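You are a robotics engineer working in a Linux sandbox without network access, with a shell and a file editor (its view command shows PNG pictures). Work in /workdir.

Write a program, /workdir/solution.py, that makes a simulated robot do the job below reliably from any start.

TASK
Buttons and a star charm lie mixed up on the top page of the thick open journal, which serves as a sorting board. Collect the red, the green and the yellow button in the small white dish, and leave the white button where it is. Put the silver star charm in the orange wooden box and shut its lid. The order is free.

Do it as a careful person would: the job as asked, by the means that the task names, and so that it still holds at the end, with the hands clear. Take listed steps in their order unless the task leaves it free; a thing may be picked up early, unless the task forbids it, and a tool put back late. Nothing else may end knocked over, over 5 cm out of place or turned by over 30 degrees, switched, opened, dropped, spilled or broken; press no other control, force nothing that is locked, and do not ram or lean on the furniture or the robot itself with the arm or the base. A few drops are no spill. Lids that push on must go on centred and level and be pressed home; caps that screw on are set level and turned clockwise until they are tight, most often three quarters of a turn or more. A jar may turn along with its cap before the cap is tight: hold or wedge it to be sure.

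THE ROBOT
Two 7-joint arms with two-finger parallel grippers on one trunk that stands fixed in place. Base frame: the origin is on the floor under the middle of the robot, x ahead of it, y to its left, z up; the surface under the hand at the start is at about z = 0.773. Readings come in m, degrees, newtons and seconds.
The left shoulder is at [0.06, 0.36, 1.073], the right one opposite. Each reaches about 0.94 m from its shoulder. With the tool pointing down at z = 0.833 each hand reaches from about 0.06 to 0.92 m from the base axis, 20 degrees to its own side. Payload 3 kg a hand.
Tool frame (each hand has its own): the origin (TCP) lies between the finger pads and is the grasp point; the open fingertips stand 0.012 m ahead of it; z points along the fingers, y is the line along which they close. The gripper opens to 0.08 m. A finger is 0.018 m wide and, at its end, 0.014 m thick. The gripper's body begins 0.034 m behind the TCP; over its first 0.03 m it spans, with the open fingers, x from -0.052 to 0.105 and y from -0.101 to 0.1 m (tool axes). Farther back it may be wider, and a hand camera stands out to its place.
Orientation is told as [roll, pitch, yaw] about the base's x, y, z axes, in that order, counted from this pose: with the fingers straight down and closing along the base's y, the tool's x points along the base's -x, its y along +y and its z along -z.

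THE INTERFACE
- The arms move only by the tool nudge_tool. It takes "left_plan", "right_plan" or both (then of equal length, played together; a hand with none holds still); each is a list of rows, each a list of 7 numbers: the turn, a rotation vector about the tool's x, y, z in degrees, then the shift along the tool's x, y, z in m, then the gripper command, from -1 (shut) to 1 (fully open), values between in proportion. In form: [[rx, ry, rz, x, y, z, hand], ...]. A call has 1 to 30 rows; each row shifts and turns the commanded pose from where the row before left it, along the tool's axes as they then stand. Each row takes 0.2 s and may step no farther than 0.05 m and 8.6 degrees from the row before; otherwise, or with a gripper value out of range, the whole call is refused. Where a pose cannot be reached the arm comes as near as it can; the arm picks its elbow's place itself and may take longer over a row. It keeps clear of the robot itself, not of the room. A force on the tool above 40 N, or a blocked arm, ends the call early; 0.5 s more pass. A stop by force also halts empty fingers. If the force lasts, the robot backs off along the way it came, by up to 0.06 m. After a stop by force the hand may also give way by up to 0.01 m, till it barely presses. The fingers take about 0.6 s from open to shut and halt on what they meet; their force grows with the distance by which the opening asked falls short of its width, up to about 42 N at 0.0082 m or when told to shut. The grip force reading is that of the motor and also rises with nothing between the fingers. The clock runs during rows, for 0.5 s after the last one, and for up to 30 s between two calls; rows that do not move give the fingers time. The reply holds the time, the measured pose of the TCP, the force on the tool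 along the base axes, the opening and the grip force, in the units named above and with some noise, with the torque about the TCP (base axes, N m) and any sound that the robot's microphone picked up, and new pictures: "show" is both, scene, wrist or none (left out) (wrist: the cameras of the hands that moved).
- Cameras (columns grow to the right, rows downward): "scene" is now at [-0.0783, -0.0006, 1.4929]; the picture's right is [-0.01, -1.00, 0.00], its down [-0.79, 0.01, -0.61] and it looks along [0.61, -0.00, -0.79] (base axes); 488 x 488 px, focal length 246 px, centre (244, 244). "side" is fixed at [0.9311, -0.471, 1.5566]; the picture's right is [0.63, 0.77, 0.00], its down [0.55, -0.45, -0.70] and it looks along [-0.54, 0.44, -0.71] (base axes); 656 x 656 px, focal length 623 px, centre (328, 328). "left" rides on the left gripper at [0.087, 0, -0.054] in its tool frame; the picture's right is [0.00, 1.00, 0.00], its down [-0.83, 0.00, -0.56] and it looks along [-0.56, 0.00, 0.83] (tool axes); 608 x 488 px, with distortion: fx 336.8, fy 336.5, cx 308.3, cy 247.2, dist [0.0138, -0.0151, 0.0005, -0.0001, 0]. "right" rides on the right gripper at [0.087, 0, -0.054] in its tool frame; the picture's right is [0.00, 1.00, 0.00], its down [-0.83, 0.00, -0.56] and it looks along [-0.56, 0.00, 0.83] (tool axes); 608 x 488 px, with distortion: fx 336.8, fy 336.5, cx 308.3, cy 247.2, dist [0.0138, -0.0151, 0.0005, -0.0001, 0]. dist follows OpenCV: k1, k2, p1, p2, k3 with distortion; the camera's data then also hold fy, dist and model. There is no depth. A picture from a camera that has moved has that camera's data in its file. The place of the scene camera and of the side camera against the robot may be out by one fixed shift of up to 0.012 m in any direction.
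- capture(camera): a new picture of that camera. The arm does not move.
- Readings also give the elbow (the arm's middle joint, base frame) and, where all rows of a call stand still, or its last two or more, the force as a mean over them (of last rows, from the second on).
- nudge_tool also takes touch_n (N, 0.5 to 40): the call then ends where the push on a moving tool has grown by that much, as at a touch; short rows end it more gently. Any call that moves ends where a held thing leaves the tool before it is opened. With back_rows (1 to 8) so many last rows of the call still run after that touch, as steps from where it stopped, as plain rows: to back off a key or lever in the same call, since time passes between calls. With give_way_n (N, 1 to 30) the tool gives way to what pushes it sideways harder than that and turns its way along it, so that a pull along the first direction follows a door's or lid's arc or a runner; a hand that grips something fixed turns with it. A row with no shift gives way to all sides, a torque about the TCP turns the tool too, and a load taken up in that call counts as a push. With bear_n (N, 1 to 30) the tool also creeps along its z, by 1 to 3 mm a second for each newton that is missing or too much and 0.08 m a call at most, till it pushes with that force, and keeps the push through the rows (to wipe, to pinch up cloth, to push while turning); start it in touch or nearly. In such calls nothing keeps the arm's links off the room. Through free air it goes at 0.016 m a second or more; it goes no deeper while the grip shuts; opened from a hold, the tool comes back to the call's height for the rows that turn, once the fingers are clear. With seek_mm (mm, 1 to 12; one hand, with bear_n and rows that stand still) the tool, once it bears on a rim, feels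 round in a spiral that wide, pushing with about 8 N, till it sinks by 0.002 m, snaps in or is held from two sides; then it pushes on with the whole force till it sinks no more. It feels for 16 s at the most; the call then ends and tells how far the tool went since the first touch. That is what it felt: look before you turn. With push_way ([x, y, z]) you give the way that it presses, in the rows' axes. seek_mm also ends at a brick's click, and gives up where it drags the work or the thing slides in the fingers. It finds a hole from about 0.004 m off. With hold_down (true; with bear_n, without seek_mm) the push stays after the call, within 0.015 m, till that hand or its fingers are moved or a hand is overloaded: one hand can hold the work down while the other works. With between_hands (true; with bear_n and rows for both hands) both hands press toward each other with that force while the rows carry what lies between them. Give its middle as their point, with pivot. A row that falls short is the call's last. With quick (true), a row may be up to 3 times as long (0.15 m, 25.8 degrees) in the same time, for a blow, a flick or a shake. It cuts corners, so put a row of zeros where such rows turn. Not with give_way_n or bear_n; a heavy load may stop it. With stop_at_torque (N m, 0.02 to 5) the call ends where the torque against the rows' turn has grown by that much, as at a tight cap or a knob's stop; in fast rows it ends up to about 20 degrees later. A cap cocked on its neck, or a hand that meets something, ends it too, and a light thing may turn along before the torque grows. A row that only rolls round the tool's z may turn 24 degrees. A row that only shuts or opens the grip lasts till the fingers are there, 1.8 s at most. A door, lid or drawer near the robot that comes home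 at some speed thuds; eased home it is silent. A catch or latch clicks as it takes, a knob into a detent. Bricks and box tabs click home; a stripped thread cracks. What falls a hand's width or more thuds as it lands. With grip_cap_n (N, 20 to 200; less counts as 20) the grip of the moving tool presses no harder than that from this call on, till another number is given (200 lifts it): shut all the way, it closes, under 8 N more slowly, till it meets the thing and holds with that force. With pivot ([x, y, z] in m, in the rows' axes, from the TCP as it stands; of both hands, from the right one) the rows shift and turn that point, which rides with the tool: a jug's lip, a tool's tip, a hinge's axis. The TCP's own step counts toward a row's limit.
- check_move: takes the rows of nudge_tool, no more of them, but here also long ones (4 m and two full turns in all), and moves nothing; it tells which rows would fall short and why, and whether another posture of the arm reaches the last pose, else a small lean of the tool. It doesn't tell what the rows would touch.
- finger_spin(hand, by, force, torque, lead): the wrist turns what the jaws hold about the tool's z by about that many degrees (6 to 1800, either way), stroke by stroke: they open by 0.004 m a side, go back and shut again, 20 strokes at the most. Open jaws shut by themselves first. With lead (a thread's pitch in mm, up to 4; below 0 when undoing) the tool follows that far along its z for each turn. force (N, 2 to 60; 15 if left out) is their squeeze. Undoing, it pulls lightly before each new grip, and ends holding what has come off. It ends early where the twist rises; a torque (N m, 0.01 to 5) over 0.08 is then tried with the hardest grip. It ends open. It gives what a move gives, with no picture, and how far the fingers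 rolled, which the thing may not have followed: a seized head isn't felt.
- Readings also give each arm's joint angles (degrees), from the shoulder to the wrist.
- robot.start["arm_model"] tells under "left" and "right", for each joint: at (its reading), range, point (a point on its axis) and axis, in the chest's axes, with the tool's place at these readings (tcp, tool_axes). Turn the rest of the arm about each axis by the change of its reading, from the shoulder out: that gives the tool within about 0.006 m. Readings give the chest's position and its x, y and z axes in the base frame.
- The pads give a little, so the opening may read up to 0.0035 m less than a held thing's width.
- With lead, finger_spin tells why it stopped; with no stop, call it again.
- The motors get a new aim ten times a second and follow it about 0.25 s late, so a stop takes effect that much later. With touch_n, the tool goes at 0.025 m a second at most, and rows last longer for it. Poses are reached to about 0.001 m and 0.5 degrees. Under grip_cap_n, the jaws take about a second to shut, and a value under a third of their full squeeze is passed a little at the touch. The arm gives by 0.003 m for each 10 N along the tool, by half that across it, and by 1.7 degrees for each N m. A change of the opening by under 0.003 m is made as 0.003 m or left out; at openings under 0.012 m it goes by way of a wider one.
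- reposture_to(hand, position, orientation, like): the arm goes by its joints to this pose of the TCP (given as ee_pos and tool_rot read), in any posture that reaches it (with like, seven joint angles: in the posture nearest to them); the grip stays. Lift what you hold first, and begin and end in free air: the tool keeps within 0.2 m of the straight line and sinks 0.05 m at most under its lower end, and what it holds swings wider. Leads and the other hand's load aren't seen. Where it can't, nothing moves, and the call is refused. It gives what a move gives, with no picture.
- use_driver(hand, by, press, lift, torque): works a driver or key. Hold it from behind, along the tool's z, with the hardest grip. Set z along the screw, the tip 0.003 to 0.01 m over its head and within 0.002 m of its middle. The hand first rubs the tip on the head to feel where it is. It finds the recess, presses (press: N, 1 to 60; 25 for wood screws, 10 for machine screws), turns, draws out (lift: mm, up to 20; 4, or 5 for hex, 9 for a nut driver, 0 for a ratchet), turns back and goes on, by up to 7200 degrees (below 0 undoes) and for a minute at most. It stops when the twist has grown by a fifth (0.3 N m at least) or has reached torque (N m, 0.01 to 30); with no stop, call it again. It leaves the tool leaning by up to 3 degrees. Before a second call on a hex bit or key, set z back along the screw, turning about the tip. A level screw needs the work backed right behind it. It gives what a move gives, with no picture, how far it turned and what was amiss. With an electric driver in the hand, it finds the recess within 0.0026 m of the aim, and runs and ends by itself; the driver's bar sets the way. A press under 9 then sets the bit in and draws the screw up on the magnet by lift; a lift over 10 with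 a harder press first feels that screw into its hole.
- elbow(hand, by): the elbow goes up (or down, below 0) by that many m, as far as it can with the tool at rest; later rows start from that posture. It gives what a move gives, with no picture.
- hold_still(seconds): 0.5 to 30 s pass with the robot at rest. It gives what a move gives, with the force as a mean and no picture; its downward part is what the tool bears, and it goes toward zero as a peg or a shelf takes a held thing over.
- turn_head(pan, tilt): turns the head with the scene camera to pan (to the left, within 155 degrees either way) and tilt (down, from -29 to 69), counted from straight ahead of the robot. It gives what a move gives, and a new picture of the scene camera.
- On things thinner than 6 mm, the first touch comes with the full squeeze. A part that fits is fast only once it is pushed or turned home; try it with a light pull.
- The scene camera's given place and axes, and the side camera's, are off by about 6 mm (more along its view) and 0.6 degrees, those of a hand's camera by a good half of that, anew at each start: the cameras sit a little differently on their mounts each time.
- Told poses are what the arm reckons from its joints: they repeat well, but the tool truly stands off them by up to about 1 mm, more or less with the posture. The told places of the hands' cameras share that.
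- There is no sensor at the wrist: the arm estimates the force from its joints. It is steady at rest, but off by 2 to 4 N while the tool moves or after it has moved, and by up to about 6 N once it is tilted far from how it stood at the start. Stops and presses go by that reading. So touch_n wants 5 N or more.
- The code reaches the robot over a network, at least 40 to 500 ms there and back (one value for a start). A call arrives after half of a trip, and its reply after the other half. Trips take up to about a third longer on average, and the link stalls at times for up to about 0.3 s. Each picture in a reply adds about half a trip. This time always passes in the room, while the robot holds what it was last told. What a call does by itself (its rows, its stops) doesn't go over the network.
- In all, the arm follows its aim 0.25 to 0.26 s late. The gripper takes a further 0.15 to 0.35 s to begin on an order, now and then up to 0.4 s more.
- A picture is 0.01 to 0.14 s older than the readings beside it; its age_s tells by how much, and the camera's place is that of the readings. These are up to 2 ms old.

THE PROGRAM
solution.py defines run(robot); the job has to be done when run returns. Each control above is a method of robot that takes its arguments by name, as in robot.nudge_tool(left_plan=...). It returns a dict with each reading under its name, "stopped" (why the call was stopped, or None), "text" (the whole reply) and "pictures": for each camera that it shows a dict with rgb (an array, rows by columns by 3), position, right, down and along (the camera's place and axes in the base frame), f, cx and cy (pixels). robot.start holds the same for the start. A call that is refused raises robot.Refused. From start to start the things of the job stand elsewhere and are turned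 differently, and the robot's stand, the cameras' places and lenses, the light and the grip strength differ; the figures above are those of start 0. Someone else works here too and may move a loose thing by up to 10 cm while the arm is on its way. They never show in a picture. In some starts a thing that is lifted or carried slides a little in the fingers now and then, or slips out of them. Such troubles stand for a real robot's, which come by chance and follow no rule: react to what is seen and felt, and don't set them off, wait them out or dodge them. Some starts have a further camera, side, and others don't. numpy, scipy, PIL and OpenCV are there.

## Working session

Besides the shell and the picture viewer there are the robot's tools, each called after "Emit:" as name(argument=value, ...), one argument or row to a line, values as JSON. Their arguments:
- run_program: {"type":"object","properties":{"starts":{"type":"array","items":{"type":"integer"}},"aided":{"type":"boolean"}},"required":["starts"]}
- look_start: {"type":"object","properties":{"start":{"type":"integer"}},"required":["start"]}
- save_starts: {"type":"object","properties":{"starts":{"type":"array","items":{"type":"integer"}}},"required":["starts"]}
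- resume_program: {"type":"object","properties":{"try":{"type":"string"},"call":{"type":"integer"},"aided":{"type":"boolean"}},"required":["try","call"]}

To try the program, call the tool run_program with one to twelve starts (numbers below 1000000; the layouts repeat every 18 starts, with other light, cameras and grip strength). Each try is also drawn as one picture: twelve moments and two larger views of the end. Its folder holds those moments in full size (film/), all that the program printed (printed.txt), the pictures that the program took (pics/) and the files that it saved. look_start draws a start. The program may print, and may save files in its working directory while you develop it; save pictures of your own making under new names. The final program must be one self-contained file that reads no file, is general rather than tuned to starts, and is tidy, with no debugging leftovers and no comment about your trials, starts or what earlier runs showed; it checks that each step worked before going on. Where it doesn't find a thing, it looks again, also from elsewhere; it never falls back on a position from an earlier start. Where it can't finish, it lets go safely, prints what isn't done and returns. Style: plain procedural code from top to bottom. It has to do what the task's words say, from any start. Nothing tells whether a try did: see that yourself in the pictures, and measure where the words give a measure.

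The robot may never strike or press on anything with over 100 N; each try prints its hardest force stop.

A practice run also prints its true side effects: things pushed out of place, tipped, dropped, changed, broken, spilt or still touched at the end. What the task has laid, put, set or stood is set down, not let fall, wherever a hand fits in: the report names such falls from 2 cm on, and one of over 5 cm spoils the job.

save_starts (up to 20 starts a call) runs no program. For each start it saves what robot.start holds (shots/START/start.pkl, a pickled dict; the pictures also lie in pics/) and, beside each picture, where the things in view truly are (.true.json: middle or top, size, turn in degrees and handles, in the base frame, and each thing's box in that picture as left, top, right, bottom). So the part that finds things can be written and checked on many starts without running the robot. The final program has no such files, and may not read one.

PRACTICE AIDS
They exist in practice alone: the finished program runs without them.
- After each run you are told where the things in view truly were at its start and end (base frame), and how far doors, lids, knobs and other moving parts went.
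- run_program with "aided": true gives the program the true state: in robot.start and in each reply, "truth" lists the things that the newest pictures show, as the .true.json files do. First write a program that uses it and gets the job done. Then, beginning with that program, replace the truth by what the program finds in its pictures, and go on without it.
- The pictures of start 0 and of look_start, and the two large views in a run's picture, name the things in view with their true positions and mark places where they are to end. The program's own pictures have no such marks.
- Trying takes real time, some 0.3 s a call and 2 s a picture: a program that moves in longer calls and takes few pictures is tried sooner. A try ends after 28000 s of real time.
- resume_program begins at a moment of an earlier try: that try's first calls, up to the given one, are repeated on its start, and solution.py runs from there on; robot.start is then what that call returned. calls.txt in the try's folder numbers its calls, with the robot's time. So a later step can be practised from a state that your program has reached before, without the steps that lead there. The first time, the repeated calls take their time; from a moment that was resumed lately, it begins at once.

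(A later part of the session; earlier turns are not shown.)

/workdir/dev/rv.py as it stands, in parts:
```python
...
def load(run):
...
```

View /workdir/pics/c_1.png

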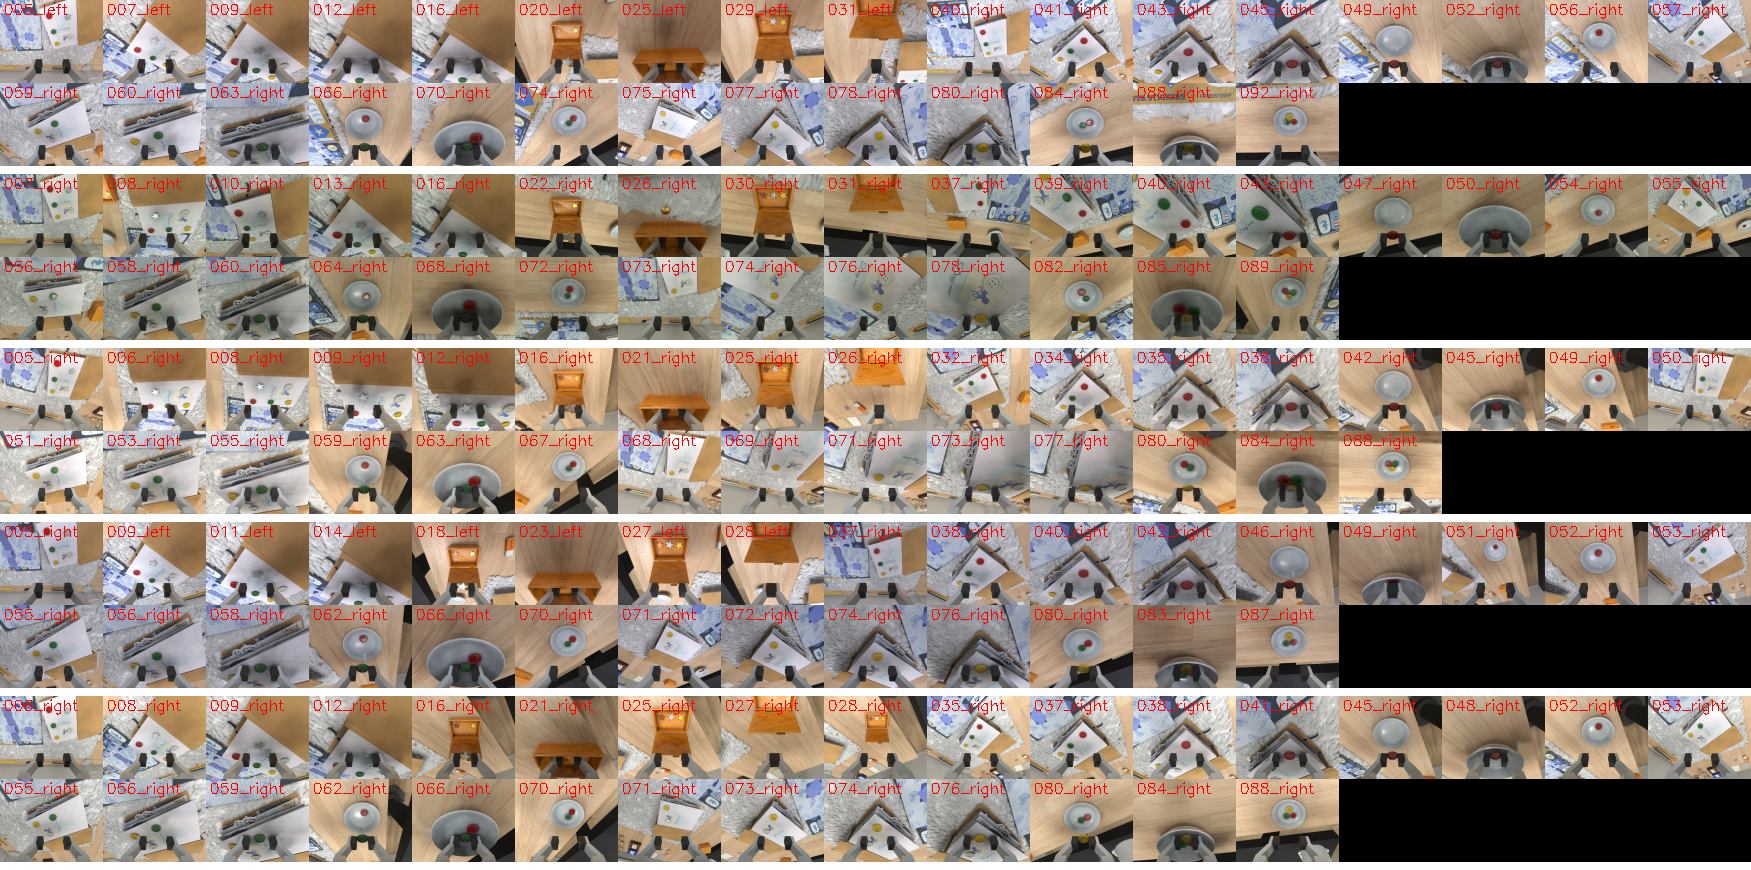

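View /workdir/pics/c_2.png

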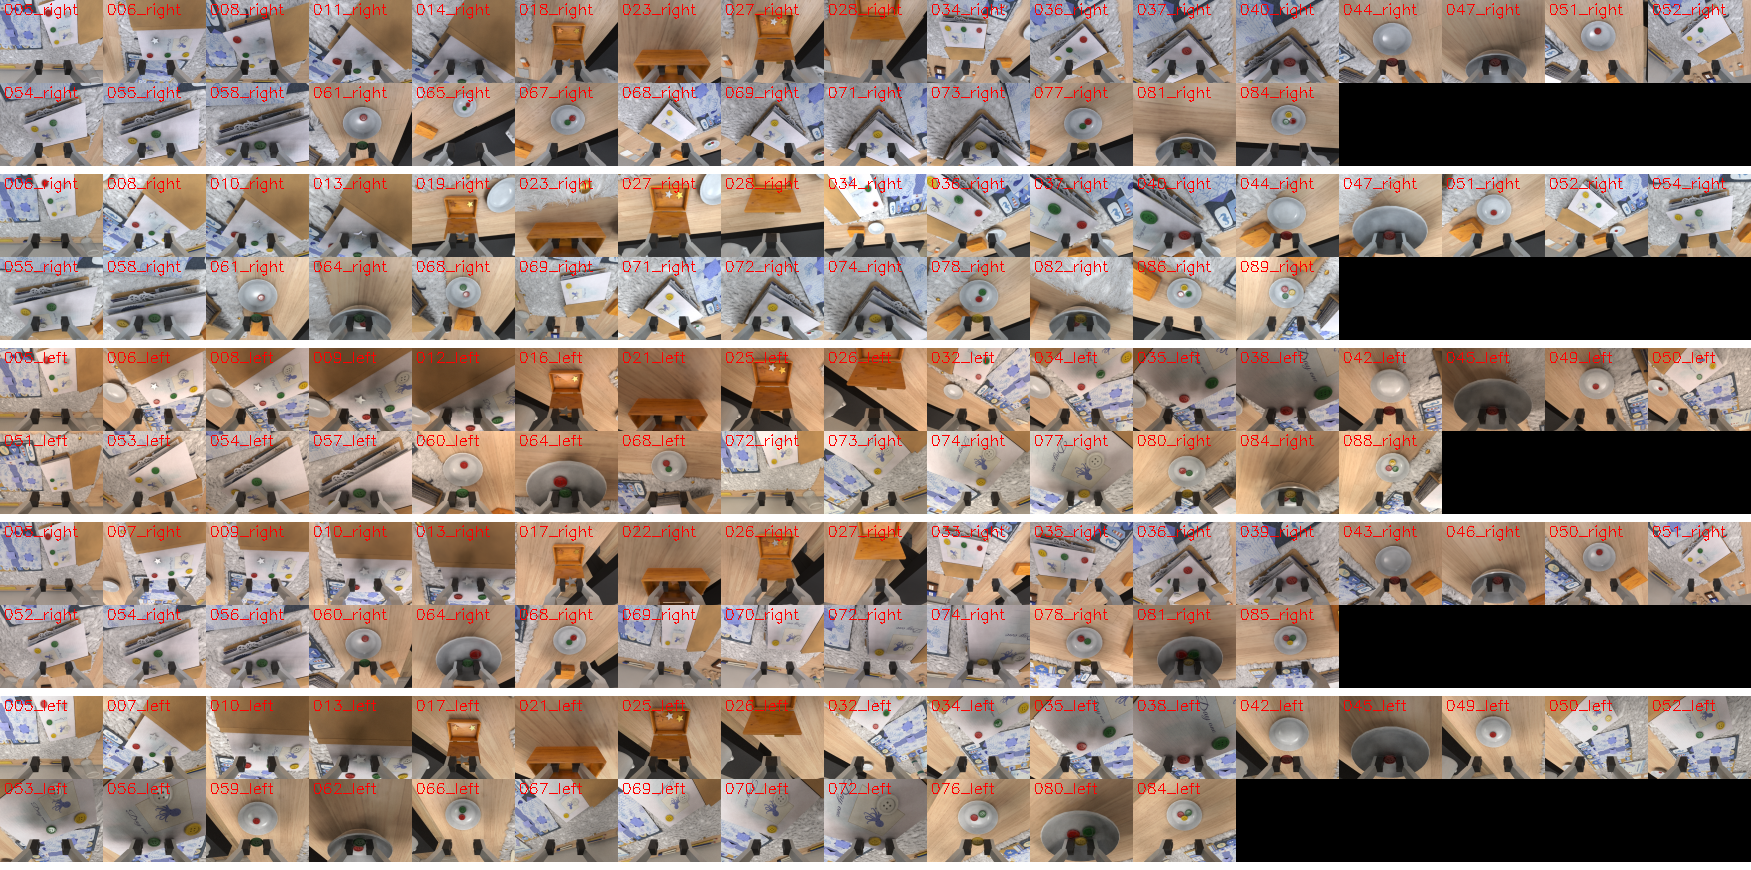

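View /workdir/pics/ends.png

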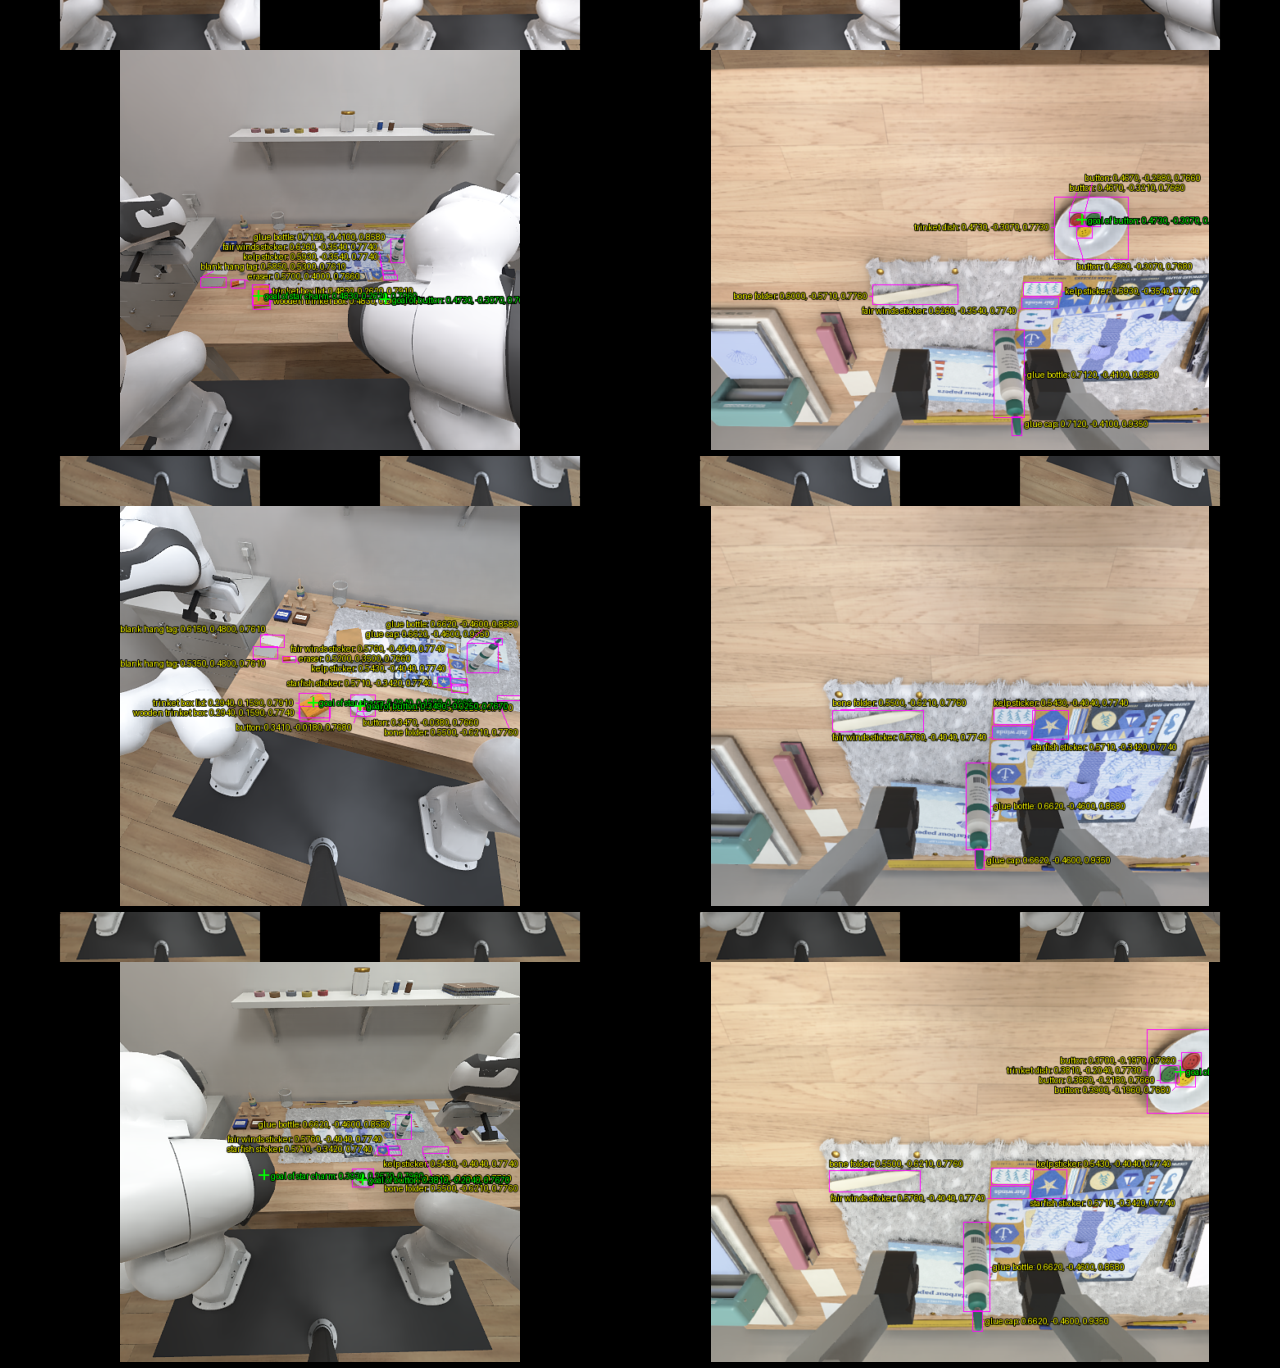

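```bash
cd /workdir && python3 - <<'E'
import cv2,glob,json,numpy as np
def row(r,ns):
    o=[]
    for n in ns:
        f=[f for f in glob.glob(f'/workdir/runs/{r}/pics/{n:03d}_*.png') if 'scene' not in f and 'side' not in f][0]
        j=json.load(open(f[:-3]+'json')); print(r,n,np.round(j['position'],3),{k:v for k,v in j.items() if k in('t','time','age_s')})
        i=cv2.resize(cv2.imread(f),None,fx=.66,fy=.66,interpolation=cv2.INTER_AREA); cv2.putText(i,f'{r[-6:]} {n}',(3,16),0,.6,(0,0,255),2); o.append(i)
    return np.hstack(o)
cv2.imwrite('/workdir/pics/d.png',np.vstack([row('039_start108006',(46,49,51,52)),row('039_start108008',(58,61,65,67)),row('039_start108000',(75,77,78,80)),np.hstack([row('039_start108001',(79,81)),row('040_start108015',(77,79))])]))
E
sed -n 30,44p runs/039_start108006/calls.txt; echo; sed -n 42,54p runs/039_start108008/calls.txt; grep -n "def feel_down" -A22 solution.py; grep -n "def clear_height" -A8 solution.py
```

```text
039_start108006 46 [ 0.352 -0.119  0.91 ] {'age_s': 0.107}
039_start108006 49 [ 0.351 -0.132  0.835] {'age_s': 0.086}
039_start108006 51 [ 0.351 -0.131  1.034] {'age_s': 0.086}
039_start108006 52 [ 0.355 -0.118  0.93 ] {'age_s': 0.092}
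039_start108008 58 [ 0.668 -0.144  0.888] {'age_s': 0.131}
039_start108008 61 [ 0.359 -0.229  0.91 ] {'age_s': 0.114}
039_start108008 65 [ 0.429 -0.183  1.034] {'age_s': 0.117}
039_start108008 67 [ 0.441 -0.191  0.931] {'age_s': 0.115}
039_start108000 75 [ 0.809 -0.08   1.034] {'age_s': 0.038}
039_start108000 77 [ 0.833 -0.026  0.985] {'age_s': 0.045}
039_start108000 78 [ 0.851 -0.023  0.933] {'age_s': 0.028}
039_start108000 80 [ 0.854 -0.025  0.902] {'age_s': 0.02}
039_start108001 79 [ 0.645 -0.043  1.035] {'age_s': 0.048}
039_start108001 81 [ 0.706 -0.125  0.917] {'age_s': 0.048}
040_start108015 77 [ 0.705 -0.124  0.966] {'age_s': 0.048}
040_start108015 79 [ 0.705 -0.124  0.917] {'age_s': 0.034}
30 90.9 s nudge_tool
31 92.2 s nudge_tool
32 94.0 s nudge_tool
33 96.7 s nudge_tool
34 99.8 s nudge_tool
35 103.3 s nudge_tool
36 105.3 s nudge_tool
37 107.0 s nudge_tool
38 110.3 s nudge_tool
39 112.3 s nudge_tool
40 114.2 s nudge_tool
41 115.7 s nudge_tool
42 117.9 s nudge_tool
43 119.2 s nudge_tool
44 121.0 s nudge_tool

42 122.1 s nudge_tool
43 124.0 s nudge_tool
44 126.6 s nudge_tool
45 129.6 s nudge_tool
46 131.6 s nudge_tool
47 133.7 s nudge_tool
48 135.5 s nudge_tool
49 138.8 s nudge_tool
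50 140.8 s nudge_tool
51 142.8 s nudge_tool
52 144.4 s nudge_tool
53 146.7 s nudge_tool
54 148.1 s nudge_tool
877:def feel_down(state, hand, place, yaw, lean=LEVEL, look=False):
878-    """Go slowly to the place; True if something was touched on the way."""
879-    stop = (place, yaw, lean, state["arms"][hand]["opening"])
880-    move(state, hand, [stop], step=0.002, look=look, touch_n=6)
881-    return bool(state["reading"]["stopped"])
882-
883-
884-def raise_to(state, hand, place, new_yaw):
885-    """Go up above everything on the table, then to a high place."""
886-    (now, yaw, lean), opening = posture(state, hand), state["arms"][hand]["opening"]
887-    if now[2] < HIGH_Z:
888-        move(state, hand, [(np.r_[now[:2], HIGH_Z], yaw, lean, opening)])
889-    return move(state, hand, [(place, new_yaw, LEVEL, opening)])
890-
891-
892-def park(state, hand):
893-    """Take the hand out of the way, to its own side."""
894-    shoulder = state["arms"][hand]["shoulder"]
895-    place = shoulder + [0.31, math.copysign(0.12, shoulder[1]), 0.0]
896-    if np.linalg.norm(posture(state, hand)[0] - place) > 0.03:
897-        raise_to(state, hand, place, 0.0)
898-
899-
841:def clear_height(state):
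842-    """The lowest z of the TCP at which the hand passes over the journal and the box."""
843-    if state["lid_shut"]:
844-        return TABLE_Z + PILE_HEIGHT + FINGERTIP + 0.015
845-    return TABLE_Z + BOX_HEIGHT + BOX_DEPTH + FINGERTIP + 0.02
846-
847-
848-def drawn_back(place, lean, by):
849-    """The place from which the hand comes down by so much along its fingers."""
```

View /workdir/pics/d.png

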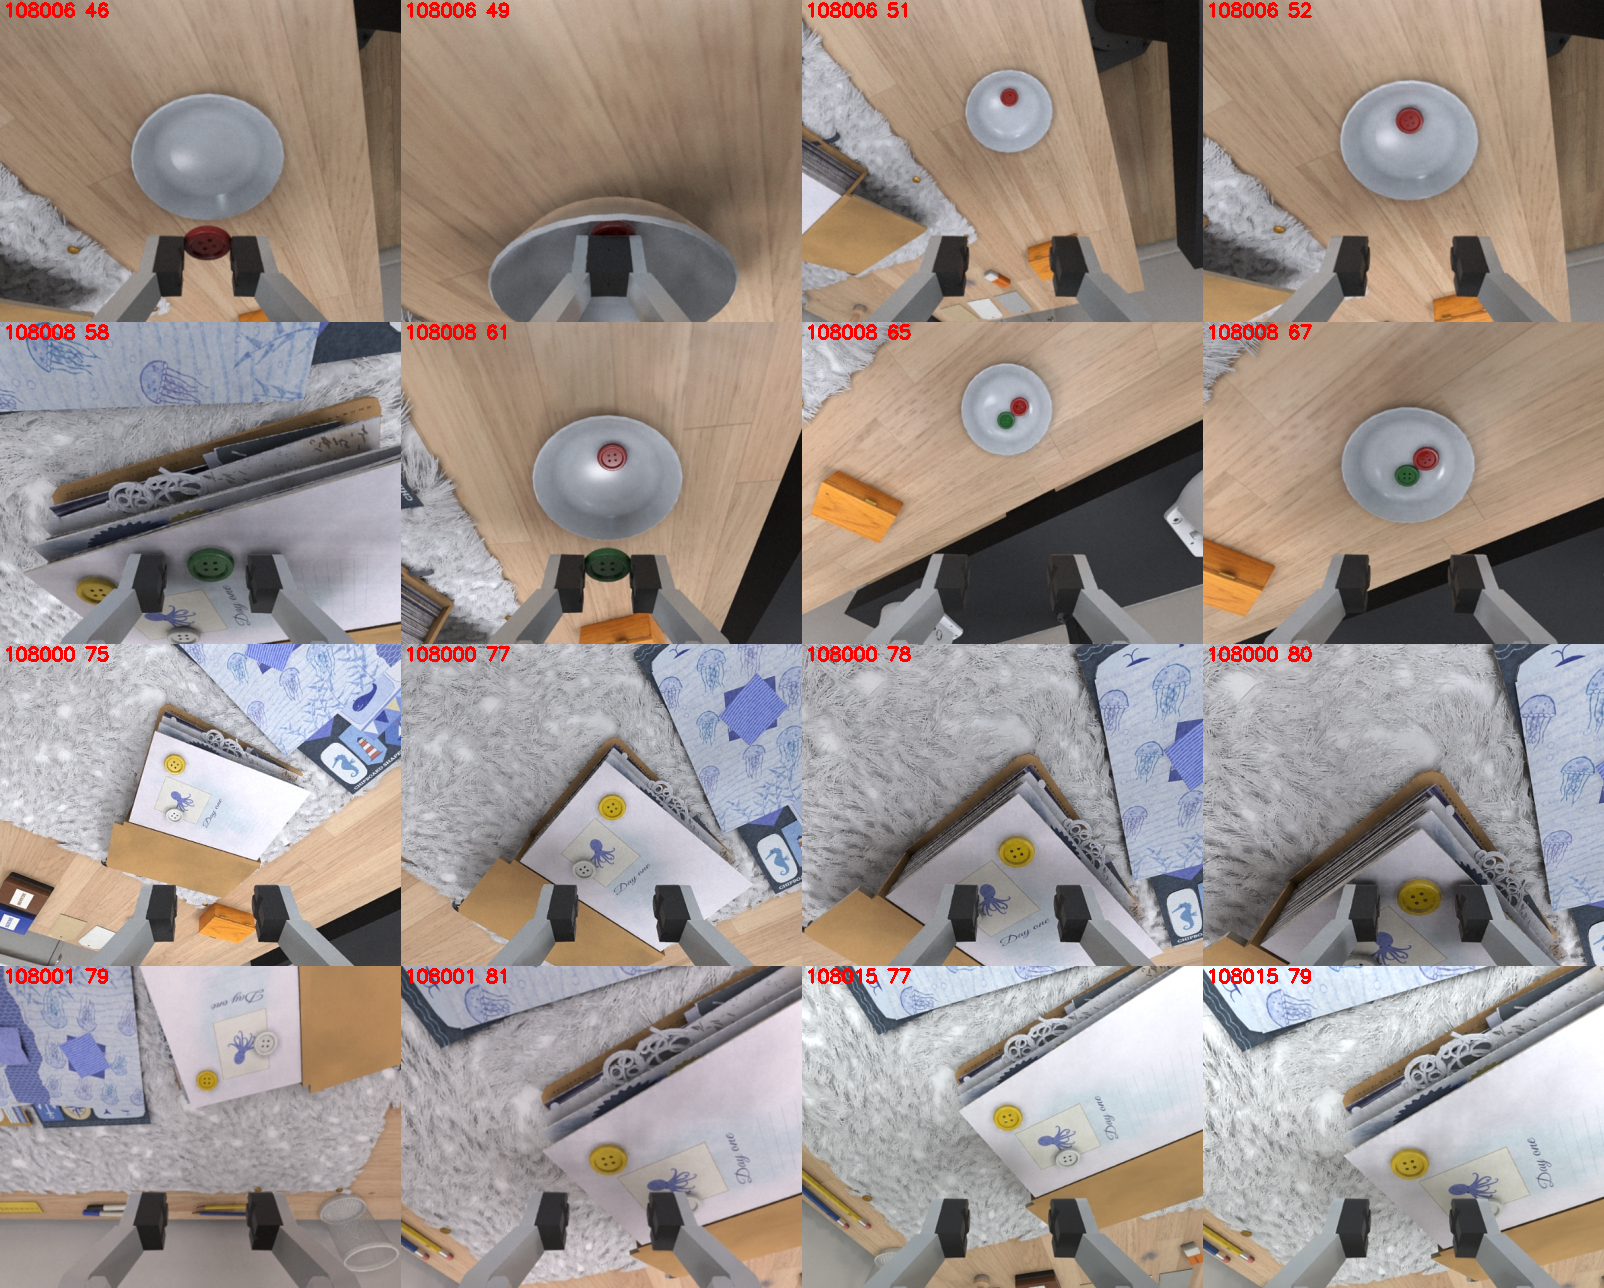

